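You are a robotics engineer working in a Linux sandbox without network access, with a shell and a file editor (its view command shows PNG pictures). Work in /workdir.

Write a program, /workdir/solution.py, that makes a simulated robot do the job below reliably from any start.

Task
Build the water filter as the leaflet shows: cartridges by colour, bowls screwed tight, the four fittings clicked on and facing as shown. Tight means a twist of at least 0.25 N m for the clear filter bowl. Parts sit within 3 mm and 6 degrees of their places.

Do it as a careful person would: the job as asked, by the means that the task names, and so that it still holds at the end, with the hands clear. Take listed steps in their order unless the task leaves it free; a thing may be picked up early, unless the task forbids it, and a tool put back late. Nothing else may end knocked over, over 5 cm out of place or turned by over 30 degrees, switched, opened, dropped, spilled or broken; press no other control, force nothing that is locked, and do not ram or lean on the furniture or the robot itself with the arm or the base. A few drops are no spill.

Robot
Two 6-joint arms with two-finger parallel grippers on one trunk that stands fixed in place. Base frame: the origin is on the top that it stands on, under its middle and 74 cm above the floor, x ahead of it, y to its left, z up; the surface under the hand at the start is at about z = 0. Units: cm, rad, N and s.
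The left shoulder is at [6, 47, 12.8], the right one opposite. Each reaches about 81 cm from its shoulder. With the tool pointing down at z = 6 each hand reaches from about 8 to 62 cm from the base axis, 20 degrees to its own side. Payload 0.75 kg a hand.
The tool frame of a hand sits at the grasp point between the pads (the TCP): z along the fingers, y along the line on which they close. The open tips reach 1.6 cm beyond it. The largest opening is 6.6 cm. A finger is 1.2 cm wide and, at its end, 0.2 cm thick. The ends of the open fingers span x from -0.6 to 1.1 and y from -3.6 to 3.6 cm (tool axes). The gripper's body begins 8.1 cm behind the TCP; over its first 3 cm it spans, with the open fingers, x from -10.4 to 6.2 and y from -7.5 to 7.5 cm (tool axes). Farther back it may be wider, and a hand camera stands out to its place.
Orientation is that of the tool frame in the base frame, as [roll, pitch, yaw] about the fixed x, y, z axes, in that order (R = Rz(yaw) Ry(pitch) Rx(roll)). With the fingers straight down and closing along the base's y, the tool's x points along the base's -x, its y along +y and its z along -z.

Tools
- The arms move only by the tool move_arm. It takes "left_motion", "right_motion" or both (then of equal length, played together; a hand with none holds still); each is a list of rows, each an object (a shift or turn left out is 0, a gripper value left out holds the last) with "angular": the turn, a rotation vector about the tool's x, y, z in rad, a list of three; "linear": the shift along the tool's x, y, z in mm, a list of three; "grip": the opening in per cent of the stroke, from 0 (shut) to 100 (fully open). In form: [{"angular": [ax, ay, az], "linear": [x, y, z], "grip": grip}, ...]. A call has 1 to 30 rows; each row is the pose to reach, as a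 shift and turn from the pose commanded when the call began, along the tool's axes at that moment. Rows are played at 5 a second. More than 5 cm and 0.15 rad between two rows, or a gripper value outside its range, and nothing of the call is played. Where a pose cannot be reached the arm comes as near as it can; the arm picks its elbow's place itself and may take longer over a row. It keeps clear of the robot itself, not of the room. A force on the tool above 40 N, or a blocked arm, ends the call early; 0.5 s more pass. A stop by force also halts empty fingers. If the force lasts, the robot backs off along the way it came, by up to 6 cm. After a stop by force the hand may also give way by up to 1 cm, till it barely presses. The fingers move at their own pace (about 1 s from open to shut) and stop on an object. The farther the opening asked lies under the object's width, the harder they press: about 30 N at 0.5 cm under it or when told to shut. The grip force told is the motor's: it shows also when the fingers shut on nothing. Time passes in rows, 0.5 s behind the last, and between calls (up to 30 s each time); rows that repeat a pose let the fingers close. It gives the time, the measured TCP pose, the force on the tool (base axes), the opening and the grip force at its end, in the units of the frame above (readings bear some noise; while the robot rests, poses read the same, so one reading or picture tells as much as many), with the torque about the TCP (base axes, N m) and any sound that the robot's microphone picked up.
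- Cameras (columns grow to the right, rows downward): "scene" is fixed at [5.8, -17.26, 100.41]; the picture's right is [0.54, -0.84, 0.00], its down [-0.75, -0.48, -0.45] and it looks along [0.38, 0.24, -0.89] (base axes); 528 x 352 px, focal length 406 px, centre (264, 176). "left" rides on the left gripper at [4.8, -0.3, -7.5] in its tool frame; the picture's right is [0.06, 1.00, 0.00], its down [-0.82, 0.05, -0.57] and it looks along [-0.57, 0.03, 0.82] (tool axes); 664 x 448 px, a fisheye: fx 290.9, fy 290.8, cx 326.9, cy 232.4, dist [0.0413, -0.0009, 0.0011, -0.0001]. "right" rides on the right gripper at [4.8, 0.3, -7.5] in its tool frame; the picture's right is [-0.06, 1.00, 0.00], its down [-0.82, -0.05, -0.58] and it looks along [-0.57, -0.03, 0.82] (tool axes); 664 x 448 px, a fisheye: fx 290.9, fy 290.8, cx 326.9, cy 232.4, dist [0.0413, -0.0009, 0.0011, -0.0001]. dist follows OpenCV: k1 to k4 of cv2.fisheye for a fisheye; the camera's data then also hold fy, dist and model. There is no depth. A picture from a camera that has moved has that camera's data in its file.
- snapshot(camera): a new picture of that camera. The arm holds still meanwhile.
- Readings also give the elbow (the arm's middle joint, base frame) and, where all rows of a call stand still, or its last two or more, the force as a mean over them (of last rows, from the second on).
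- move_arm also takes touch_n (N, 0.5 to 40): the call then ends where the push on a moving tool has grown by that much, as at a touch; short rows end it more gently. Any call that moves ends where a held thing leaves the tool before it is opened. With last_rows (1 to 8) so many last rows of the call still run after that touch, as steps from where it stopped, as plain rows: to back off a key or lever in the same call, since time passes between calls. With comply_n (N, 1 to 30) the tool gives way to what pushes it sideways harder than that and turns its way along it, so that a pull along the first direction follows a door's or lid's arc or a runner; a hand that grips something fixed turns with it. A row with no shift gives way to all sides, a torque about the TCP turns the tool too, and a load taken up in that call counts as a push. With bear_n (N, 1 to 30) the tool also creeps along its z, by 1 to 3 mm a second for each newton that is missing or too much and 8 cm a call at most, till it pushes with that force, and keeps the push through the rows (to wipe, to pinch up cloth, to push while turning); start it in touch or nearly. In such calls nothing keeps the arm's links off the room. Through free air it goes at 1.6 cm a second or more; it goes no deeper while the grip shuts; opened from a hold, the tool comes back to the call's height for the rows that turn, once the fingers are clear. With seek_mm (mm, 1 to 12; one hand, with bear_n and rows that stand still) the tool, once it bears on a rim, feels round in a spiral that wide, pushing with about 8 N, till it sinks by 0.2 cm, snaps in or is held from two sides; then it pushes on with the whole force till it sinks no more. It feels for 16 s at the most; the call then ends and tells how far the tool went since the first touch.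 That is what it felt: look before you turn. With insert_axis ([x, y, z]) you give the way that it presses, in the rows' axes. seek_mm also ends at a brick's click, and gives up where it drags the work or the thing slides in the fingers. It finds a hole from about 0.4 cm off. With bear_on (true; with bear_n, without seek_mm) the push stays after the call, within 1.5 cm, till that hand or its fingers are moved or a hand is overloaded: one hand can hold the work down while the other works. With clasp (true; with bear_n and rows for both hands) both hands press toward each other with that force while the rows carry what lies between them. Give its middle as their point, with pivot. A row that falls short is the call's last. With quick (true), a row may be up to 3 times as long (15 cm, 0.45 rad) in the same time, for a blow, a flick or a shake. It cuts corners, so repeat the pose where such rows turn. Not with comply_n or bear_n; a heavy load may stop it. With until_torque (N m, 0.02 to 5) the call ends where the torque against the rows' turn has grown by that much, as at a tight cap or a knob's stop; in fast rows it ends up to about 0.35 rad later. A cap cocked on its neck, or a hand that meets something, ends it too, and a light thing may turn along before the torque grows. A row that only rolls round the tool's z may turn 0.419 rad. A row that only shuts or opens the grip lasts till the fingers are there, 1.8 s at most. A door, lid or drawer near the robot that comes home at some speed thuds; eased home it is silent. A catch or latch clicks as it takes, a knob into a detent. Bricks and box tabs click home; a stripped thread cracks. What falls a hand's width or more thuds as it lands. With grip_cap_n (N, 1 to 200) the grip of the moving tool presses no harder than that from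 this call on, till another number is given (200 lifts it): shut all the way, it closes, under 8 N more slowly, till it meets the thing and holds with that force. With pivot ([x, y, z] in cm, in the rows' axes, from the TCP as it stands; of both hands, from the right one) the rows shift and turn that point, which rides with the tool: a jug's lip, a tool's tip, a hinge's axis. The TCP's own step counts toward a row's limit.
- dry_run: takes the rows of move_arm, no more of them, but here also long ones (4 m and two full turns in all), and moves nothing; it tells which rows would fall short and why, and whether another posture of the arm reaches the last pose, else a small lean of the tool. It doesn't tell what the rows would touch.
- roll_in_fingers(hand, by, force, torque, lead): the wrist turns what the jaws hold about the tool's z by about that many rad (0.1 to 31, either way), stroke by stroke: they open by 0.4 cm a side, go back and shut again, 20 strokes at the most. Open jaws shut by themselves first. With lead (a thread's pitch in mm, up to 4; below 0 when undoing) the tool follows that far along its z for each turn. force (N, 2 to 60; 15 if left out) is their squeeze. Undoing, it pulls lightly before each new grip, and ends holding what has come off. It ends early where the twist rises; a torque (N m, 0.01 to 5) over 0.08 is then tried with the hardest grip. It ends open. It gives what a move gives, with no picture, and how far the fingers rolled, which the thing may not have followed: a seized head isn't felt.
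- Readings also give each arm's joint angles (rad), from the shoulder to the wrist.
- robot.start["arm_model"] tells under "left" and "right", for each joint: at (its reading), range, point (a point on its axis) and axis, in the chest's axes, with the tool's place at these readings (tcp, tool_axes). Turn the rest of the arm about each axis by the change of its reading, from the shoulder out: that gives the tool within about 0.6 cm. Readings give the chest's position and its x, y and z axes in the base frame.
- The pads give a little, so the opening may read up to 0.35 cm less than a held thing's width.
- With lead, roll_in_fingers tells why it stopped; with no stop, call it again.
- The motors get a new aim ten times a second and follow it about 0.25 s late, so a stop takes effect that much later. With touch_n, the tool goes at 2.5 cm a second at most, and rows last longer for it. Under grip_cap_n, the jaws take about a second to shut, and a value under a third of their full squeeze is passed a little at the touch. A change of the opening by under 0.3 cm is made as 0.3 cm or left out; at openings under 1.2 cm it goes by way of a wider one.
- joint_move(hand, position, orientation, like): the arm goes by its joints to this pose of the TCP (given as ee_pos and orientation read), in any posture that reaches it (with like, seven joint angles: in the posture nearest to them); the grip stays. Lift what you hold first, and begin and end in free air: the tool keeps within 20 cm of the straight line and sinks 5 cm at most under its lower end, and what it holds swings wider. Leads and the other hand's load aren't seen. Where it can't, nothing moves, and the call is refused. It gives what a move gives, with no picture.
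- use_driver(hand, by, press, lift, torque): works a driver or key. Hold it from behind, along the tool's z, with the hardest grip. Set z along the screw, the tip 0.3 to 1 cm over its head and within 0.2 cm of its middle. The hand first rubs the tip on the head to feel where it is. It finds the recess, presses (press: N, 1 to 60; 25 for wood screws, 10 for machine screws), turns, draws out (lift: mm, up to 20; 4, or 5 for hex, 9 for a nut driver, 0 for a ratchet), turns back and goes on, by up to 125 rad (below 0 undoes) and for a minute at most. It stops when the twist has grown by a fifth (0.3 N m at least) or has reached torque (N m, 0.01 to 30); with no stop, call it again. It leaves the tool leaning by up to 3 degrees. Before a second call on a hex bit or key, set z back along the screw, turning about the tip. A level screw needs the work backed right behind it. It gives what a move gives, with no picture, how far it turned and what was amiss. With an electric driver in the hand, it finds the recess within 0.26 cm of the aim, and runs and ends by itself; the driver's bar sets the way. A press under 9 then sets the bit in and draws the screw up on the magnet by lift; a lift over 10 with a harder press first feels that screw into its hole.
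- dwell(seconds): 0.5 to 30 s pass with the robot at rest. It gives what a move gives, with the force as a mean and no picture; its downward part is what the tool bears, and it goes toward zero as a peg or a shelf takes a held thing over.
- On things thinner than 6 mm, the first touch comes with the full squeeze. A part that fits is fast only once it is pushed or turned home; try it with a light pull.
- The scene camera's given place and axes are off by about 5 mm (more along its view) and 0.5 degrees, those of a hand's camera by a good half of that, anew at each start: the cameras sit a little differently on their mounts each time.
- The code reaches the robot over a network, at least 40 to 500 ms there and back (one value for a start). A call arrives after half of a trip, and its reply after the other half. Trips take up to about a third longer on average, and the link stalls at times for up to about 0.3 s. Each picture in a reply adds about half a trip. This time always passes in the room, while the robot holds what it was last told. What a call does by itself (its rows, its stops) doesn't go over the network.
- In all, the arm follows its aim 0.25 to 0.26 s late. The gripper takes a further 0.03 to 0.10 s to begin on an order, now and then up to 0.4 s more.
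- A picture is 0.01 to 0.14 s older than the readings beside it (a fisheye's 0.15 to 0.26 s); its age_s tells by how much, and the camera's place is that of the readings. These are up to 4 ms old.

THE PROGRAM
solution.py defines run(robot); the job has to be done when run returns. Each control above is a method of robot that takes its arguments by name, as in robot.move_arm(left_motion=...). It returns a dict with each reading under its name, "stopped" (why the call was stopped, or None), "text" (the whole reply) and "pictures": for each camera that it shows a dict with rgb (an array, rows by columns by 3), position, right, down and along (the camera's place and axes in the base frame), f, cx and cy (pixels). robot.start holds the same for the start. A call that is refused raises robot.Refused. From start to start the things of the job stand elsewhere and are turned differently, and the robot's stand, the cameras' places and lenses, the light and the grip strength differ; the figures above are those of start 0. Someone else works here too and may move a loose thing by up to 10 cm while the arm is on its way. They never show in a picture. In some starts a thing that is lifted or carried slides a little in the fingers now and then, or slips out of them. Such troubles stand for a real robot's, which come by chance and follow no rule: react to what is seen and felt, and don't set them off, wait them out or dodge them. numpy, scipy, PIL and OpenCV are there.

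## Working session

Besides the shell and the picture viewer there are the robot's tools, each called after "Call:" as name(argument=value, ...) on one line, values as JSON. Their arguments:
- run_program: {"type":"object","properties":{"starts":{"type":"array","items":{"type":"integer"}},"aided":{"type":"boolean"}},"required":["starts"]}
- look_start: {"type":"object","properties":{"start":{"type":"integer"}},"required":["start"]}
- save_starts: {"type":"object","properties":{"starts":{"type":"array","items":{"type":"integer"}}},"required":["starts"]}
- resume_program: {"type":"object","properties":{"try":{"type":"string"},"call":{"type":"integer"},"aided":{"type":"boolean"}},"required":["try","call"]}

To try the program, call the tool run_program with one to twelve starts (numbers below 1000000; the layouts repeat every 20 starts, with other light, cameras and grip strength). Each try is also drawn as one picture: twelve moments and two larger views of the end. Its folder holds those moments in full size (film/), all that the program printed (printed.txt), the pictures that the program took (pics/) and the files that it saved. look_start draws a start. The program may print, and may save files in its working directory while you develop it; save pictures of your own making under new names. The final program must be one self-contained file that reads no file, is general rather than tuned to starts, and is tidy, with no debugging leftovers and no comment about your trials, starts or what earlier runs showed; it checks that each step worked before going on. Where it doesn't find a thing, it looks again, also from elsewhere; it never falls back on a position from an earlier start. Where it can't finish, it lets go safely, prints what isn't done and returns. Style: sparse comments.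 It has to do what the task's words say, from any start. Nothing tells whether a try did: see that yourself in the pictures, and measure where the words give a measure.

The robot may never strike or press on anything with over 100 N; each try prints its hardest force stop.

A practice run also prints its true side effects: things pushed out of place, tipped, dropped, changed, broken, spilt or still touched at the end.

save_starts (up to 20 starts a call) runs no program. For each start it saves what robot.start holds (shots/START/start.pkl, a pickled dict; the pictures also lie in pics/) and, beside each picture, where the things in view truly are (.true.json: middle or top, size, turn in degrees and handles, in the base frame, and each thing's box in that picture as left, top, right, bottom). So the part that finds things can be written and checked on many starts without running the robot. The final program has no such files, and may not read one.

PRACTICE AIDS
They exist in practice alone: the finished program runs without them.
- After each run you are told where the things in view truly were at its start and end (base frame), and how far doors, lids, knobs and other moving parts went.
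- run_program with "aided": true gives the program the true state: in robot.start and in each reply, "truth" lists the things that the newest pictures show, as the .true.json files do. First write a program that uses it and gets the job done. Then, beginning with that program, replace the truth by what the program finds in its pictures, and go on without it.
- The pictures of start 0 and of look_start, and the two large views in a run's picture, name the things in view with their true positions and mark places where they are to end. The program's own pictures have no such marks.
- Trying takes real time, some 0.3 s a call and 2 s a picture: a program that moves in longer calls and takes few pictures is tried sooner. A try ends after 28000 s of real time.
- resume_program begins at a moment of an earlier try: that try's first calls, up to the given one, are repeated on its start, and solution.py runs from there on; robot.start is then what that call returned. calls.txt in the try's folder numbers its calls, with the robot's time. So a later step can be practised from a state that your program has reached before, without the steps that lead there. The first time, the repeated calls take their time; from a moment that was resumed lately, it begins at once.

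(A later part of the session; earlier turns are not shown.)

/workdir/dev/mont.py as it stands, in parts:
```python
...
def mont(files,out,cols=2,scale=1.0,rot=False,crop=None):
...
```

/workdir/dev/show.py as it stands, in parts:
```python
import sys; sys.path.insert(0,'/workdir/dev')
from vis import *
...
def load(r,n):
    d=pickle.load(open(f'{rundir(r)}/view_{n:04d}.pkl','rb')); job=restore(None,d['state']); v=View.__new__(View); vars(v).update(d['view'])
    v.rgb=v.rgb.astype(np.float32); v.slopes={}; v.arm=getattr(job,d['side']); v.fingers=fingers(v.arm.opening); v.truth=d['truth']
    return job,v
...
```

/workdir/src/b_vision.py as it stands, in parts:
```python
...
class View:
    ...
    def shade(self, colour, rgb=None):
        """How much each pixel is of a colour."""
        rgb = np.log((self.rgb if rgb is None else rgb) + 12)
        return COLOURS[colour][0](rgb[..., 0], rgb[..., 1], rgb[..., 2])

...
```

```bash
cd /workdir; grep -v "settle\|  # " runs/022_start0/log.txt | cut -c1-190 | grep -v "fit [0-9]* base" | head -230
```

```text
CHECKPOINT 0331 331 clock 0
===== bowl [2.4 8.6 3. ]
331 plan (bowl[ 43.39 -22.72   0.98] [2.4 8.6 3. ] 10.30 6) -> None
331 plan (bowl[ 43.39 -22.72   0.98] [-10.75   4.     0.  ] 6) -> (right 15 0.94 30.94)
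333 travel (left [24. 36. 25.]) -> None
334 travel (right [ 43.6  -22.69  13.28]) -> None
      fit 335 bowl 0.15 18 |x|=3.9 [-3.34 -1.83 -0.64  0.03 -0.3   0.  ]
!! 335 pick: Lost the bowl is not where it was
337 travel (right [ 41.39 -22.72  19.5 ]) -> None
      fit 338 bowl 1.00 94 |x|=0.2 [-0.02 -0.13 -0.07  0.09 -0.01  0.  ]
338 refind (right bowl[ 43.39 -22.72   0.98]) -> bowl[ 37.84 -24.24   0.91]
338 plan (bowl[ 37.84 -24.24   0.91] [2.4 8.6 3. ] 10.30 100) -> (right 35 -79.05 55.95)
339 travel (right [ 37.85 -24.31  13.23]) -> None
      fit 340 bowl 0.55 46 |x|=0.2 [-0.03  0.13  0.15  0.02  0.1   0.  ]
!! 340 pick: Lost the bowl is not where it was
342 travel (right [ 35.84 -24.24  19.5 ]) -> None
      fit 343 bowl 0.86 89 |x|=0.6 [-0.05  0.26  0.17 -0.45  0.24  0.  ]
343 refind (right bowl[ 37.84 -24.24   0.91]) -> bowl[ 37.81 -24.21   0.95]
343 plan (bowl[ 37.81 -24.21   0.95] [2.4 8.6 3. ] 10.30 100) -> (right 35 -79.06 55.94)
344 travel (right [ 37.84 -24.24  13.27]) -> None
      fit 345 bowl 0.60 53 |x|=0.3 [-0.05  0.06 -0.08  0.1   0.22  0.  ]
      fit 347 bowl 0.60 62 |x|=0.3 [ 0.04 -0.13 -0.15  0.13 -0.13  0.  ]
      fit 353 bowl 0.80 106 |x|=0.5 [ 0.23 -0.43 -0.1  -0.16  0.   -0.02]
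353 watch (right) -> None
   held [ 37.62 -24.03   3.48] hold [4.87 0.   6.88] tilt 0.3 truth ('clear filter bowl', [38.1, -23.8, 8.4], -89.0, 0)
353 pick (right bowl[ 37.78 -24.2    0.9 ] -79.06 35) -> None
356 travel (right [42.39  5.93 23.05]) -> None
      fit 357 bowl 0.79 135 |x|=0.3 [ 0.01 -0.15 -0.14 -0.07 -0.01  0.14]
357 watch (right) -> None
   held [42.39  5.67 15.34] hold [4.87 0.03 6.85] tilt 0.4 truth ('clear filter bowl', [42.6, 6.0, 20.3], 46.0, 0)
357 offset (right [2.4 8.6 3. ]) -> [ 0.04 -0.19 11.43]
      fit 361 bowl 0.77 132 |x|=0.1 [ 0.05  0.05 -0.07  0.01 -0.03 -0.02]
361 watch (right) -> None
   held [42.26  5.78 13.58] hold [4.87 0.02 6.85] tilt 0.2 truth ('clear filter bowl', [42.5, 6.1, 18.5], 46.0, 0)
361 offset (right [2.4 8.6 3. ]) -> [-0.09 -0.07  9.66]
361 align (right [2.4 8.6 3. ] 55.94 9.80 0.15) -> None
      fit 363 bowl 0.67 115 |x|=0.2 [-0.    0.08  0.1   0.01  0.03 -0.08]
363 watch (right) -> None
   held [42.34  5.69  5.92] hold [4.88 0.02 6.86] tilt 0.2 truth ('clear filter bowl', [42.6, 6.1, 10.9], 45.0, 0)
363 offset (right [2.4 8.6 3. ]) -> [-0.02 -0.17  2.01]
367 align (right [2.4 8.6 3. ] 55.94 1.60 0.05) -> None
368 press ([42.41  5.96 12.83] 2) -> True
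      fit 369 bowl 0.71 118 |x|=0.1 [-0.04 -0.03 -0.02 -0.05  0.07 -0.04]
369 watch (right) -> None
   held [42.35  5.85  4.64] hold [4.91 0.02 6.83] tilt 0.1 truth ('clear filter bowl', [42.6, 6.2, 9.6], 46.0, 0)
370 press ([42.41  5.96 12.82] 6) -> True
      fit 371 bowl 0.73 119 |x|=0.1 [-0.02 -0.02 -0.01 -0.06  0.09 -0.05]
371 watch (right) -> None
   held [42.34  5.79  4.73] hold [4.95 0.02 6.79] tilt 0.4 truth ('clear filter bowl', [42.6, 6.1, 9.6], 46.0, 0)
371 sweep (right bowl[ 37.78 -24.2    0.9 ] [2.4 8.6 3. ] 55.94 35) -> (85.94 30.94)
373 stroke (right [2.4 8.6 3. ] 25.00) -> False
      fit 374 bowl 0.67 111 |x|=0.2 [ 0.   -0.   -0.14 -0.02 -0.05 -0.1 ]
374 watch (right) -> None
   held [42.36  5.83  4.67] hold [4.92 0.01 6.78] tilt 0.2 truth ('clear filter bowl', [42.6, 6.2, 9.5], 21.0, 0)
374 offset (right [2.4 8.6 3. ]) -> [-0.   -0.03  0.75]
379 stroke (right [2.4 8.6 3. ] 55.00) -> False
      fit 380 bowl 0.70 118 |x|=0.4 [ 0.28 -0.03 -0.15  0.06  0.06  0.11]
380 watch (right) -> None
   held [42.35  5.81  4.62] hold [5.02 0.   7.02] tilt 0.1 truth ('clear filter bowl', [42.6, 6.2, 9.5], -34.0, 0)
380 offset (right [2.4 8.6 3. ]) -> [-0.01 -0.05  0.7 ]
385 stroke (right [2.4 8.6 3. ] 55.00) -> False
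      fit 386 bowl 0.76 122 |x|=0.3 [ 0.23  0.14 -0.06 -0.09  0.09 -0.07]
386 watch (right) -> None
   held [42.33  5.84  4.6 ] hold [5.27 0.02 7.11] tilt 0.1 truth ('clear filter bowl', [42.6, 6.2, 9.5], -90.0, 0)
386 offset (right [2.4 8.6 3. ]) -> [-0.03 -0.02  0.69]
391 stroke (right [2.4 8.6 3. ] 55.00) -> False
      fit 392 bowl 0.67 112 |x|=0.4 [ 0.34  0.19  0.    0.03 -0.04  0.19]
392 watch (right) -> None
   held [42.36  5.81  4.52] hold [4.93 0.01 6.85] tilt 0.1 truth ('clear filter bowl', [42.6, 6.2, 9.4], -145.0, 0)
392 offset (right [2.4 8.6 3. ]) -> [-0.   -0.05  0.61]
397 stroke (right [2.4 8.6 3. ] 55.00) -> False
      fit 398 bowl 0.75 123 |x|=0.6 [ 0.35  0.39 -0.06  0.05 -0.09  0.19]
398 watch (right) -> None
   held [42.35  5.85  4.47] hold [4.99 0.01 7.  ] tilt 0.2 truth ('clear filter bowl', [42.6, 6.2, 9.4], 159.0, 0)
398 offset (right [2.4 8.6 3. ]) -> [-0.01 -0.01  0.56]
403 stroke (right [2.4 8.6 3. ] 55.00) -> False
      fit 404 bowl 0.66 113 |x|=0.3 [ 0.21  0.14 -0.08  0.03  0.    0.2 ]
404 watch (right) -> None
   held [42.33  5.81  4.49] hold [4.84 0.01 6.71] tilt 0.0 truth ('clear filter bowl', [42.6, 6.2, 9.3], 104.0, 0)
404 offset (right [2.4 8.6 3. ]) -> [-0.04 -0.06  0.57]
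409 stroke (right [2.4 8.6 3. ] 55.00) -> False
      fit 410 bowl 0.63 108 |x|=0.5 [ 0.48  0.18 -0.03  0.01  0.02  0.17]
410 watch (right) -> None
   held [42.32  5.79  4.44] hold [ 4.88 -0.01  6.75] tilt 0.0 truth ('clear filter bowl', [42.6, 6.2, 9.3], 48.0, 0)
410 offset (right [2.4 8.6 3. ]) -> [-0.06 -0.07  0.52]
415 stroke (right [2.4 8.6 3. ] 55.00) -> False
      fit 416 bowl 0.72 118 |x|=0.6 [0.28 0.5  0.03 0.07 0.09 0.07]
416 watch (right) -> None
   held [42.3   5.78  4.4 ] hold [5.22 0.03 7.02] tilt 0.5 truth ('clear filter bowl', [42.6, 6.2, 9.2], -7.0, 0)
416 offset (right [2.4 8.6 3. ]) -> [-0.08 -0.09  0.49]
421 stroke (right [2.4 8.6 3. ] 55.00) -> False
      fit 422 bowl 0.77 130 |x|=0.5 [ 0.47 -0.1   0.02  0.08  0.02  0.16]
422 watch (right) -> None
   held [42.34  5.81  4.33] hold [ 4.91 -0.01  6.72] tilt 0.1 truth ('clear filter bowl', [42.6, 6.2, 9.2], -63.0, 0)
422 offset (right [2.4 8.6 3. ]) -> [-0.04 -0.06  0.41]
427 stroke (right [2.4 8.6 3. ] 55.00) -> False
      fit 428 bowl 0.68 111 |x|=0.7 [ 0.51  0.34 -0.28 -0.1   0.04 -0.01]
428 watch (right) -> None
   held [42.3   5.79  4.31] hold [5.06 0.01 6.78] tilt 0.1 truth ('clear filter bowl', [42.6, 6.2, 9.1], -119.0, 0)
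428 offset (right [2.4 8.6 3. ]) -> [-0.08 -0.08  0.39]
433 stroke (right [2.4 8.6 3. ] 55.00) -> False
      fit 434 bowl 0.68 114 |x|=0.6 [ 0.54  0.2  -0.27  0.01  0.01  0.13]
434 watch (right) -> None
   held [42.33  5.79  4.26] hold [ 4.91 -0.01  6.82] tilt 0.1 truth ('clear filter bowl', [42.6, 6.2, 9.1], -174.0, 0)
434 offset (right [2.4 8.6 3. ]) -> [-0.06 -0.08  0.34]
439 stroke (right [2.4 8.6 3. ] 55.00) -> False
      fit 440 bowl 0.70 118 |x|=0.9 [ 0.58  0.55 -0.24 -0.12 -0.21  0.03]
440 watch (right) -> None
   held [42.29  5.79  4.24] hold [4.82 0.02 6.91] tilt 0.3 truth ('clear filter bowl', [42.6, 6.2, 9.0], 132.0, 0)
440 offset (right [2.4 8.6 3. ]) -> [-0.09 -0.08  0.32]
445 stroke (right [2.4 8.6 3. ] 55.00) -> False
      fit 446 bowl 0.71 116 |x|=0.8 [ 0.64  0.36 -0.28 -0.09 -0.08  0.01]
446 watch (right) -> None
   held [42.31  5.79  4.17] hold [ 5.01 -0.03  6.53] tilt 0.3 truth ('clear filter bowl', [42.6, 6.2, 9.0], 76.0, 0)
446 offset (right [2.4 8.6 3. ]) -> [-0.07 -0.08  0.25]
451 stroke (right [2.4 8.6 3. ] 55.00) -> False
      fit 452 bowl 0.68 111 |x|=0.9 [ 0.52  0.58 -0.38 -0.03 -0.06  0.01]
452 watch (right) -> None
   held [42.28  5.78  4.16] hold [ 5.02 -0.    6.79] tilt 0.2 truth ('clear filter bowl', [42.6, 6.2, 8.9], 21.0, 0)
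452 offset (right [2.4 8.6 3. ]) -> [-0.1  -0.09  0.24]
457 stroke (right [2.4 8.6 3. ] 55.00) -> False
      fit 458 bowl 0.68 115 |x|=1.0 [ 0.64  0.69 -0.22  0.04 -0.05  0.13]
458 watch (right) -> None
   held [42.28  5.77  4.1 ] hold [ 4.93 -0.01  6.78] tilt 0.2 truth ('clear filter bowl', [42.6, 6.2, 8.9], -34.0, 0)
458 offset (right [2.4 8.6 3. ]) -> [-0.11 -0.1   0.18]
463 stroke (right [2.4 8.6 3. ] 55.00) -> False
      fit 464 bowl 0.70 117 |x|=0.9 [ 0.64  0.5  -0.3  -0.09 -0.09 -0.07]
464 watch (right) -> None
   held [42.27  5.8   4.07] hold [ 5.04 -0.05  6.83] tilt 0.2 truth ('clear filter bowl', [42.6, 6.2, 8.9], -90.0, 0)
464 offset (right [2.4 8.6 3. ]) -> [-0.12 -0.07  0.14]
469 stroke (right [2.4 8.6 3. ] 55.00) -> False
      fit 470 bowl 0.72 118 |x|=0.7 [ 0.62  0.26 -0.26 -0.02 -0.06 -0.06]
470 watch (right) -> None
   held [42.28  5.78  4.02] hold [ 5.01 -0.01  6.88] tilt 0.2 truth ('clear filter bowl', [42.6, 6.2, 8.8], -146.0, 0)
470 offset (right [2.4 8.6 3. ]) -> [-0.11 -0.09  0.1 ]
475 stroke (right [2.4 8.6 3. ] 55.00) -> True
      fit 476 bowl 0.68 118 |x|=1.0 [-0.09  0.91  0.4   0.06  0.12 -0.01]
476 watch (right) -> None
   held [42.32  5.77  3.95] hold [ 4.91 -0.01  7.01] tilt 0.2 truth ('clear filter bowl', [42.6, 6.2, 8.8], -155.0, 0)
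476 offset (right [2.4 8.6 3. ]) -> [-0.02 -0.07  0.02]
482 stroke (right [2.4 8.6 3. ] 55.00) -> True
      fit 483 bowl 0.63 104 |x|=0.8 [ 0.47 -0.24 -0.44 -0.35  0.06  0.19]
483 watch (right) -> None
   held [42.31  5.77  3.95] hold [4.98 0.06 6.58] tilt 0.1 truth ('clear filter bowl', [42.5, 6.2, 8.8], -154.0, 0)
483 offset (right [2.4 8.6 3. ]) -> [-0.02 -0.05  0.02]
485 release (right 4.00) -> None
      fit 486 bowl 0.85 112 |x|=0.2 [ 0.06 -0.06 -0.    0.13 -0.11  0.  ]
486 seated (right bowl[42.35  5.82  3.95] [2.4 8.6 3. ]) -> [ 0.01 -0.02 -0.  ]
486 fit (bowl [2.4 8.6 3. ]) -> None
CHECKPOINT 0486 486 clock 930.2
===== bowl [2.4 0.  3. ]
486 plan (bowl[ 43.53 -32.71   1.  ] [2.4 0.  3. ] 10.30 6) -> (right 30 1.01 46.01)
490 travel (right [ 43.63 -32.7   13.34]) -> None
      fit 491 bowl 0.76 111 |x|=0.5 [-0.02 -0.17 -0.15 -0.48 -0.08  0.  ]
      fit 493 bowl 0.84 152 |x|=0.4 [ 0.09  0.05 -0.08 -0.19 -0.33  0.  ]
      fit 498 bowl 0.92 175 |x|=1.1 [-0.13  1.09 -0.05  0.06 -0.   -0.15]
498 watch (right) -> None
   held [ 43.47 -32.81   3.37] hold [ 4.24 -0.15  7.23] tilt 0.6 truth ('clear filter bowl', [44.0, -32.4, 8.2], -89.0, 0)
498 pick (right bowl[ 43.54 -32.83   0.96] 1.01 30) -> None
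500 travel (right [42.54 -2.72 23.03]) -> None
      fit 501 bowl 0.84 140 |x|=0.1 [ 0.01 -0.    0.06 -0.06  0.    0.03]
501 watch (right) -> None
   held [42.43 -2.67 14.76] hold [ 4.24 -0.14  7.24] tilt 0.4 truth ('clear filter bowl', [42.7, -2.3, 19.6], -44.0, 0)
501 offset (right [2.4 0.  3. ]) -> [-0.06  0.08 10.81]
      fit 504 bowl 0.80 129 |x|=0.2 [-0.12  0.08  0.07  0.07  0.06 -0.04]
504 watch (right) -> None
   held [42.61 -2.82 13.53] hold [ 4.24 -0.15  7.24] tilt 0.6 truth ('clear filter bowl', [42.9, -2.4, 18.4], -44.0, 0)
504 offset (right [2.4 0.  3. ]) -> [ 0.12 -0.07  9.58]
504 align (right [2.4 0.  3. ] 46.01 9.80 0.15) -> None
      fit 506 bowl 0.83 138 |x|=0.2 [ 0.01  0.01  0.01 -0.12 -0.01 -0.15]
506 watch (right) -> None
   held [42.53 -2.71  5.86] hold [ 4.24 -0.14  7.25] tilt 0.4 truth ('clear filter bowl', [42.8, -2.4, 10.7], -44.0, 0)
506 offset (right [2.4 0.  3. ]) -> [0.05 0.05 1.9 ]
510 align (right [2.4 0.  3. ] 46.01 1.60 0.05) -> None
511 press ([42.53 -2.75 12.86] 2) -> True
      fit 512 bowl 0.73 123 |x|=0.1 [ 0.06 -0.   -0.08 -0.03  0.09 -0.01]
512 watch (right) -> None
   held [42.48 -2.77  4.7 ] hold [ 4.3  -0.14  7.2 ] tilt 0.3 truth ('clear filter bowl', [42.8, -2.4, 9.6], -44.0, 0)
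513 press ([42.55 -2.73 12.85] 6) -> True
      fit 514 bowl 0.74 125 |x|=0.2 [ 0.03 -0.08 -0.03 -0.07  0.1   0.05]
514 watch (right) -> None
   held [42.43 -2.8   4.76] hold [ 4.37 -0.12  7.16] tilt 0.1 truth ('clear filter bowl', [42.7, -2.5, 9.6], -45.0, 0)
514 sweep (right bowl[ 43.54 -32.83   0.96] [2.4 0.  3. ] 46.01 30) -> (121.01 -3.99)
516 stroke (right [2.4 0.  3. ] 50.00) -> False
      fit 517 bowl 0.75 139 |x|=0.1 [-0.03  0.05  0.01  0.07  0.07 -0.08]
517 watch (right) -> None
   held [42.4  -2.76  4.73] hold [ 4.4  -0.15  7.14] tilt 0.2 truth ('clear filter bowl', [42.8, -2.4, 9.5], -94.0, 0)
517 offset (right [2.4 0.  3. ]) -> [-0.08 -0.    0.77]
522 stroke (right [2.4 0.  3. ] 125.00) -> False
      fit 523 bowl 0.78 149 |x|=0.2 [ 0.19  0.    0.02 -0.02 -0.03 -0.07]
523 watch (right) -> None
   held [42.43 -2.74  4.6 ] hold [4.29 0.01 7.59] tilt 0.1 truth ('clear filter bowl', [42.8, -2.4, 9.4], 141.0, 0)
523 offset (right [2.4 0.  3. ]) -> [-0.02  0.    0.64]
528 stroke (right [2.4 0.  3. ] 125.00) -> False
      fit 529 bowl 0.77 150 |x|=0.2 [ 0.06  0.18 -0.05 -0.01 -0.02  0.06]
529 watch (right) -> None
   held [42.43 -2.76  4.51] hold [4.22 0.   7.25] tilt 0.2 truth ('clear filter bowl', [42.8, -2.4, 9.3], 16.0, 0)
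529 offset (right [2.4 0.  3. ]) -> [-0.02 -0.01  0.56]
534 stroke (right [2.4 0.  3. ] 125.00) -> False
      fit 535 bowl 0.74 136 |x|=0.4 [ 0.17  0.34  0.07  0.08  0.01 -0.02]
535 watch (right) -> None
   held [42.43 -2.74  4.41] hold [ 4.46 -0.01  7.69] tilt 0.2 truth ('clear filter bowl', [42.8, -2.4, 9.2], -109.0, 0)
535 offset (right [2.4 0.  3. ]) -> [-0.02  0.01  0.45]
540 stroke (right [2.4 0.  3. ] 125.00) -> False
      fit 541 bowl 0.76 148 |x|=0.5 [ 0.19  0.42  0.23 -0.01 -0.03  0.03]
541 watch (right) -> None
   held [42.46 -2.73  4.27] hold [4.25 0.03 7.37] tilt 0.2 truth ('clear filter bowl', [42.8, -2.4, 9.1], 126.0, 0)
541 offset (right [2.4 0.  3. ]) -> [0.01 0.01 0.32]
546 stroke (right [2.4 0.  3. ] 125.00) -> False
      fit 547 bowl 0.74 144 |x|=0.2 [ 0.1   0.14 -0.03  0.06 -0.05 -0.09]
547 watch (right) -> None
   held [42.47 -2.74  4.18] hold [ 4.19 -0.05  7.19] tilt 0.4 truth ('clear filter bowl', [42.8, -2.4, 9.0], 1.0, 0)
547 offset (right [2.4 0.  3. ]) -> [0.02 0.   0.22]
552 stroke (right [2.4 0.  3. ] 125.00) -> False
      fit 553 bowl 0.69 133 |x|=0.3 [ 0.06  0.31  0.    0.09 -0.05 -0.  ]
553 watch (right) -> None
   held [42.48 -2.76  4.06] hold [ 4.22 -0.    7.37] tilt 0.5 truth ('clear filter bowl', [42.8, -2.4, 8.9], -124.0, 0)
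553 offset (right [2.4 0.  3. ]) -> [ 0.03 -0.01  0.1 ]
558 stroke (right [2.4 0.  3. ] 125.00) -> True
      fit 559 bowl 0.69 130 |x|=0.5 [ 0.11  0.22 -0.33 -0.25  0.09  0.04]
559 watch (right) -> None
   held [42.41 -2.71  3.98] hold [4.4  0.02 7.28] tilt 0.1 truth ('clear filter bowl', [42.8, -2.4, 8.8], 119.0, 0)
559 offset (right [2.4 0.  3. ]) -> [-0.04  0.02  0.03]
565 stroke (right [2.4 0.  3. ] 125.00) -> True
      fit 566 bowl 0.64 107 |x|=0.4 [ 0.01  0.14  0.14 -0.32  0.06  0.13]
566 watch (right) -> None
   held [42.46 -2.8   3.93] hold [4.11 0.05 7.23] tilt 0.6 truth ('clear filter bowl', [42.8, -2.4, 8.8], 117.0, 0)
566 offset (right [2.4 0.  3. ]) -> [ 0.02 -0.06  0.01]
568 release (right 4.00) -> None
      fit 569 bowl 0.73 85 |x|=0.1 [ 0.04 -0.09 -0.04  0.01  0.09  0.  ]
```

View /workdir/runs/022_start0/film.png

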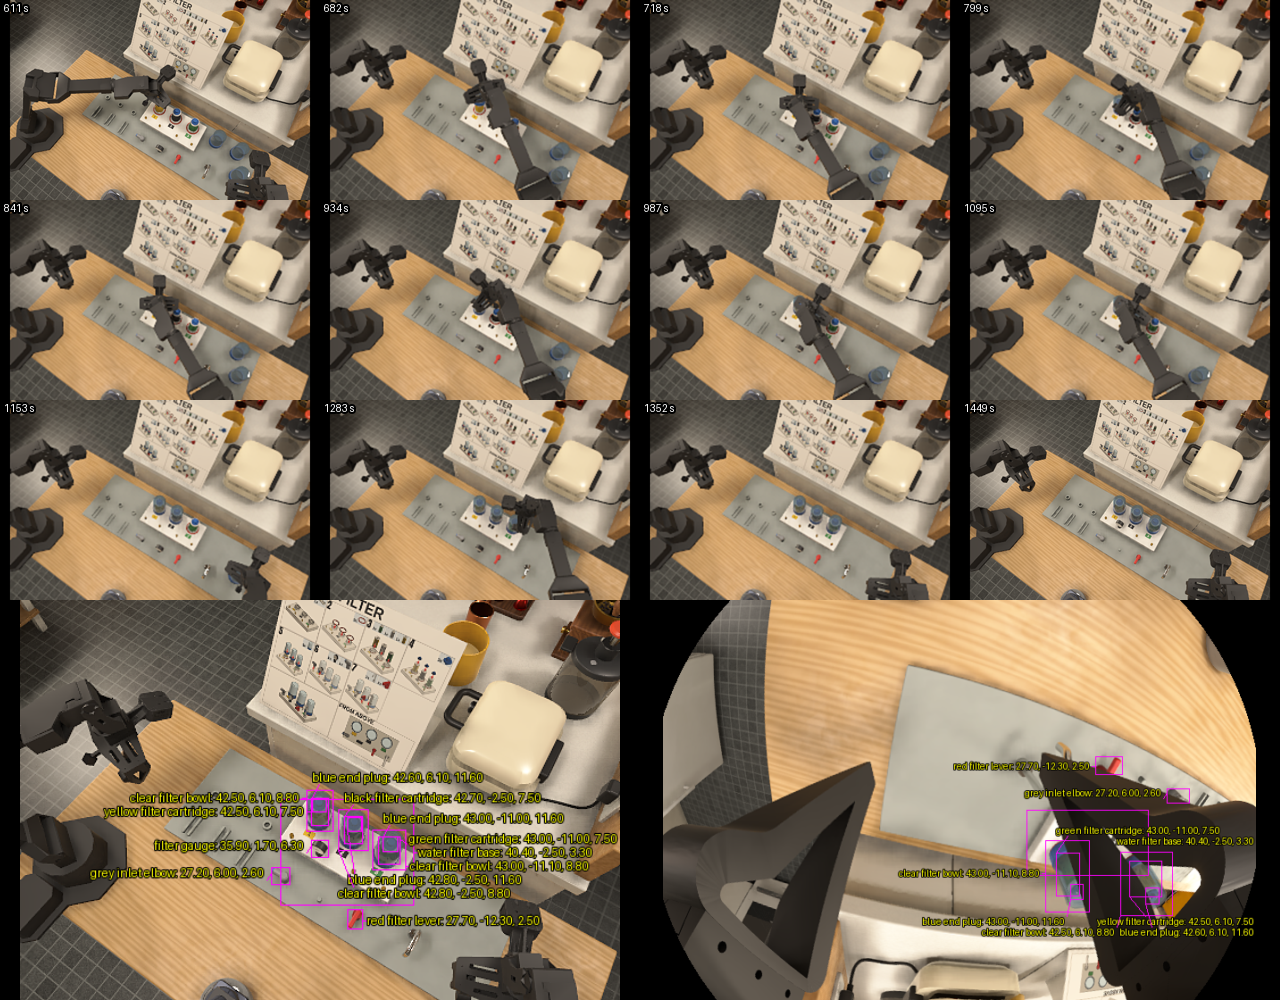

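```bash
cd /workdir && awk '/===== gauge/,0' runs/022_start0/log.txt | grep -v "settle" | cut -c1-230 | head -90; python3 dev/show.py 22 699 701 703 -s 1.6 -c 3 --crop 190 130 450 440; grep -n -i "click\|sound\|crack" runs/022_start0/log.txt | cut -c1-260| head
```

```text
===== gauge [-4.41  4.3   2.6 ]
660 plan (gauge[26.6  -4.    1.02] [-4.41  4.3   2.6 ] 2.10 100) -> (left 20 0.52 1.02)
  # 661 move_arm 4  [42.59, -10.69, 17.58] F [-8.1, -5.7, -4.1] T [0.07, -0.22, -0.07] o 6.58 0.0  
  # 662 joint_move 0 {'hand': 'right'} [42.72, -10.58, 17.51] F [9.4, 7.2, 3.7] T [-0.17, 0.25, 0.13] o 6.58 0.1  
  # 663 move_arm 24  [24.34, -35.64, 25.27] F [3.5, 0.7, 3.9] T [-0.13, 0.28, -0.01] o 6.58 0.1  
663 travel (right [ 24. -36.  25.]) -> None
  # 664 move_arm 30  [26.91, -4.52, 8.93] F [0.3, 0.4, 3.6] T [0.26, 0.12, 0.12] o 5.15 0.1  
  # 665 move_arm 1  [26.93, -4.56, 9.08] F [-1.5, 7.5, -4.9] T [-0.31, -0.1, -0.11] o 5.15 0.1  
665 travel (left [26.73 -4.    9.16]) -> None
  # 666 snapshot left 70
      fit 666 base 0.95 78 |x|=1.2 
      fit 666 gauge 0.92 131 |x|=0.4 [ 0.2   0.05  0.16  0.05 -0.3   0.05]
  # 667 move_arm 9  [27.09, -4.65, 5.82] F [-2.5, 9.0, -3.4] T [-0.31, -0.08, -0.09] o 5.15 0.1  
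  # 668 snapshot left 71
      fit 668 base 0.93 77 |x|=0.5 
      fit 668 gauge 0.86 175 |x|=0.4 [-0.03  0.01  0.36 -0.02 -0.2  -0.01]
  # 669 joint_move 0 {'hand': 'left'} [27.02, -4.66, 5.89] F [5.1, -16.7, -1.2] T [0.25, 0.02, 0.05] o 5.15 0.1  
  # 670 joint_move 0 {'hand': 'left'} [26.99, -4.62, 5.87] F [0.0, 2.0, -3.0] T [-0.2, 0.01, -0.05] o 5.15 0.1  
  # 671 joint_move 0 {'hand': 'left'} [26.98, -4.49, 5.23] F [0.8, -2.9, 4.5] T [0.26, 0.1, 0.07] o 5.15 0.0  
  # 672 joint_move 0 {'hand': 'left'} [27.01, -4.48, 5.13] F [1.2, -1.9, -1.3] T [-0.07, -0.05, -0.03] o 5.15 0.1  
  # 673 move_arm 3 {'grip_cap_n': 200} [27.01, -4.49, 5.17] F [-0.3, -1.5, 0.0] T [-0.08, -0.07, -0.07] o 3.22 30.6  
  # 674 move_arm 7  [27.04, -4.54, 7.91] F [-1.8, 5.6, -1.6] T [-0.01, 0.03, 0.0] o 3.22 30.2  
  # 675 snapshot left 72
      fit 675 base 1.00 37 |x|=0.5 
      fit 675 gauge 0.85 144 |x|=0.4 [-0.01  0.39 -0.12 -0.03  0.02 -0.1 ]
675 watch (left) -> None
   held [26.78 -4.05  3.9 ] hold [1.48 0.   3.76] tilt 0.6 truth ('filter gauge', [27.5, -3.8, 6.5], -88.0, 1)
675 pick (left gauge[26.75 -3.96  1.13] 0.52 20) -> None
  # 676 move_arm 11  [27.14, -4.67, 20.11] F [-2.7, 10.3, -6.7] T [-0.21, -0.06, -0.05] o 3.22 30.0  
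  # 677 move_arm 17  [35.5, 1.05, 10.45] F [3.3, -4.7, -1.5] T [0.0, 0.09, 0.01] o 3.22 30.3  
677 travel (left [35.35  1.43 10.49]) -> None
  # 678 snapshot left 73
      fit 678 base 0.95 246 |x|=1.3 
      fit 678 gauge 0.98 160 |x|=0.1 [-0.    0.01 -0.    0.   -0.01 -0.05]
678 watch (left) -> None
   held [35.14  1.5   6.37] hold [ 1.48 -0.    3.76] tilt 0.1 truth ('filter gauge', [35.8, 1.7, 8.9], -89.0, 0)
678 offset (left [-4.41  4.3   2.6 ]) -> [-0.06  0.08  2.63]
  # 679 joint_move 0 {'hand': 'left'} [35.53, 0.92, 9.53] F [-0.4, -1.4, 2.4] T [0.21, 0.13, 0.07] o 3.22 30.4  
  # 680 joint_move 0 {'hand': 'left'} [35.53, 0.95, 9.43] F [0.2, 0.6, -1.3] T [-0.09, 0.01, 0.01] o 3.22 29.5  
  # 681 snapshot left 74
      fit 681 base 0.99 220 |x|=0.8 
      fit 681 gauge 1.00 163 |x|=0.0 [-0.   -0.01 -0.01 -0.01 -0.01  0.01]
681 watch (left) -> None
   held [35.16  1.41  5.37] hold [ 1.48 -0.    3.76] tilt 0.2 truth ('filter gauge', [35.8, 1.6, 7.9], -89.0, 0)
681 offset (left [-4.41  4.3   2.6 ]) -> [-0.04 -0.01  1.62]
  # 682 joint_move 0 {'hand': 'left'} [35.54, 0.94, 9.73] F [1.4, -2.9, -5.3] T [-0.23, 0.03, -0.05] o 3.22 30.0  
  # 683 joint_move 0 {'hand': 'left'} [35.56, 0.94, 9.84] F [1.9, -3.2, -0.1] T [0.15, 0.14, 0.03] o 3.22 30.1  
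683 align (left [-4.41  4.3   2.6 ] 1.02 1.80 0.05) -> None
  # 684 move_arm 8  [35.57, 0.93, 8.37] F [2.0, -2.6, -1.0] T [0.03, 0.05, 0.03] o 3.22 29.6  
  # 685 snapshot left 75
      fit 685 base 0.99 186 |x|=0.7 
      fit 685 gauge 0.94 153 |x|=0.0 [ 0.01 -0.01 -0.02 -0.02 -0.   -0.  ]
685 watch (left) -> None
   held [35.22  1.39  4.29] hold [1.48 0.   3.75] tilt 0.0 truth ('filter gauge', [35.9, 1.6, 6.8], -89.0, 0)
  # 686 move_arm 13  [35.53, 1.01, 7.96] F [-0.3, 1.7, -1.8] T [-0.05, 0.01, -0.01] o 3.22 29.3  
686 press ([35.35  1.43  8.08] 6) -> True
  # 687 snapshot left 76
      fit 687 base 0.99 177 |x|=0.9 
      fit 687 gauge 0.94 153 |x|=0.0 [-0.01  0.01  0.02  0.01  0.01 -0.01]
687 watch (left) -> None
   held [35.22  1.45  3.89] hold [1.48 0.   3.76] tilt 0.1 truth ('filter gauge', [35.9, 1.7, 6.5], -89.0, 0)
687 offset (left [-4.41  4.3   2.6 ]) -> [0.01 0.03 0.15]
  # 688 move_arm 13  [35.59, 0.92, 7.92] F [-2.8, 5.4, -1.6] T [-0.23, -0.25, -0.09] o 3.22 30.0  
688 press ([35.34  1.42  7.78] 12) -> True
  # 689 snapshot left 77
      fit 689 base 0.99 178 |x|=0.8 
      fit 689 gauge 0.94 159 |x|=0.4 [-0.06 -0.01 -0.06 -0.08  0.34  0.03]
689 watch (left) -> None
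   held [35.2   1.37  3.88] hold [1.56 0.01 3.7 ] tilt 1.0 truth ('filter gauge', [35.9, 1.6, 6.4], -89.0, 1)
689 offset (left [-4.41  4.3   2.6 ]) -> [-0.   -0.04  0.14]
  # 690 move_arm 13  [35.46, 1.01, 7.95] F [-2.3, 4.1, -2.2] T [0.04, -0.08, 0.02] o 3.22 29.8  
690 press ([35.33  1.42  7.76] 20) -> True
  # 691 snapshot left 78
      fit 691 base 0.99 180 |x|=0.3 
      fit 691 gauge 0.94 159 |x|=0.0 [ 0.01  0.   -0.02 -0.01 -0.02 -0.03]
691 watch (left) -> None
   held [35.18  1.44  3.89] hold [1.55 0.01 3.7 ] tilt 0.2 truth ('filter gauge', [35.8, 1.7, 6.4], -89.0, 0)
691 offset (left [-4.41  4.3   2.6 ]) -> [-0.02  0.03  0.15]
  # 692 move_arm 13  [35.39, 0.95, 7.0] F [-0.9, 3.3, -10.5] T [0.11, -0.18, -0.05] o 2.97 30.2  heard: snap
692 press ([35.33  1.42  7.75] 28) -> True
  # 693 snapshot left 79
      fit 693 base 0.95 100 |x|=0.8 
      fit 693 gauge 0.96 179 |x|=3.4 [-1.52  0.   -2.94  0.47 -0.22 -0.15]
693 watch (left) -> None
   held [35.21  1.42  3.76] hold [ 1.11 -0.05  2.99] tilt 0.3 truth ('filter gauge', [35.9, 1.7, 6.3], -89.0, 0)
693 offset (left [-4.41  4.3   2.6 ]) -> [-0.   -0.    0.02]
  # 694 move_arm 3 {'grip_cap_n': 200} [35.42, 0.93, 7.05] F [0.4, 1.1, -3.6] T [-0.1, 0.05, 0.01] o 4.97 0.0  
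  # 695 move_arm 8  [35.42, 0.85, 10.17] F [-0.4, 0.9, -0.9] T [-0.02, 0.08, 0.0] o 4.97 0.1  
695 release (left 3.00) -> None
  # 696 snapshot left 80
```

View /workdir/v/a.png

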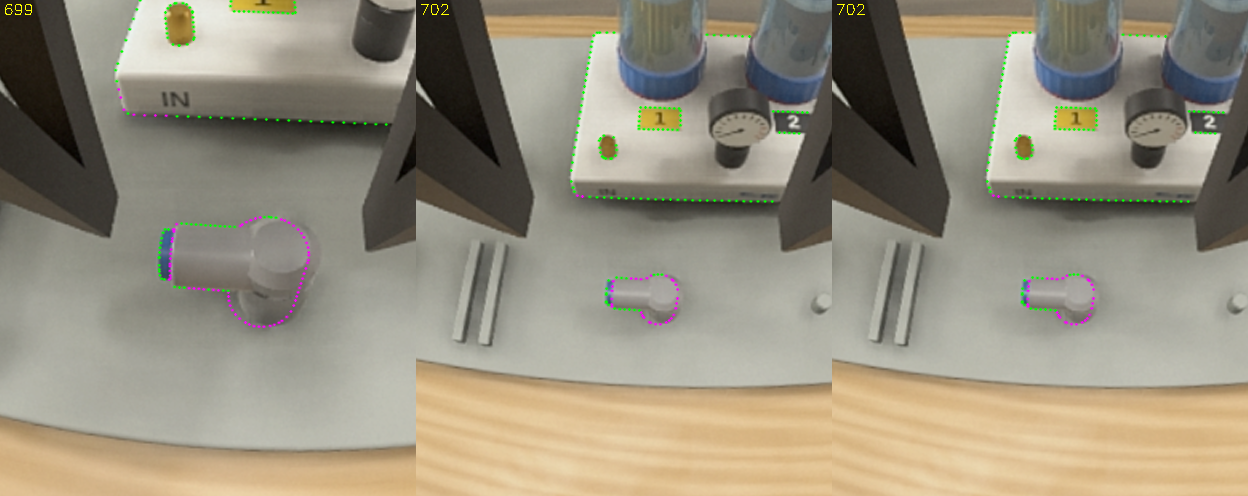

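```bash
cd /workdir && grep -n "heard" runs/0*/log.txt | cut -c1-60,150-260 | head -20; python3 - <<'E'
import sys; sys.path.insert(0,'/workdir/dev')
from show import *
ims=[]
for n,box in ((699,(270,250,410,350)),(702,(270,275,410,375))):
    job,v=load(22,n); x0,y0,x1,y1=box
    rgb=v.rgb[::-1,::-1][y0:y1,x0:x1]; sh=v.shade('grey')[::-1,::-1][y0:y1,x0:x1]; sh=cv2.GaussianBlur(sh,(0,0),0.8)
    ims.append(cv2.resize(np.clip((rgb-rgb.mean())*2.5+128,0,255).astype(np.uint8),None,fx=4.5,fy=4.5,interpolation=cv2.INTER_CUBIC))
    ims.append(cv2.resize(np.repeat(np.clip((sh-np.median(sh))*200+100,0,255).astype(np.uint8)[...,None],3,2),None,fx=4.5,fy=4.5,interpolation=cv2.INTER_CUBIC))
mont(ims,'/workdir/v/a.png',cols=2)
E
grep "fit 699\|fit 70" runs/022_start0/log.txt
```

```text
runs/022_start0/log.txt:821:  # 692 move_arm 13  [35.39, 0.9
      fit 699 base 0.95 82 |x|=0.4 
      fit 699 inlet elbow 0.36 37 |x|=0.2 [ 0.19  0.07  0.04 -0.02  0.01 -0.04]
      fit 702 base 0.99 84 |x|=0.8 
      fit 702 inlet elbow 0.39 19 |x|=0.5 [ 0.17 -0.46 -0.04  0.01  0.01 -0.15]
      fit 702 inlet elbow 0.00 0 |x|=0.0 [0. 0. 0. 0. 0. 0.]
      fit 704 base 0.96 76 |x|=0.3 
      fit 704 inlet elbow 0.49 23 |x|=0.5 [-0.07 -0.37 -0.    0.04 -0.01  0.26]
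      fit 706 base 0.94 102 |x|=0.4 
      fit 706 inlet elbow 0.50 23 |x|=0.3 [-0.23 -0.18 -0.07 -0.   -0.01 -0.11]
      fit 706 inlet elbow 0.00 0 |x|=0.0 [0. 0. 0. 0. 0. 0.]
      fit 706 inlet elbow 0.00 0 |x|=0.0 [0. 0. 0. 0. 0. 0.]
      fit 708 base 0.98 50 |x|=0.2 
      fit 708 inlet elbow 0.55 22 |x|=0.3 [ 0.21 -0.14  0.11 -0.    0.02 -0.1 ]
      fit 708 inlet elbow 0.00 0 |x|=0.6 [-0.58  0.25  0.14 -0.    0.01  0.  ]
      fit 708 inlet elbow 0.00 0 |x|=0.0 [0. 0. 0. 0. 0. 0.]
      fit 708 inlet elbow 0.14 2 |x|=0.8 [ 0.65 -0.01  0.31  0.02  0.03 -0.27]
```

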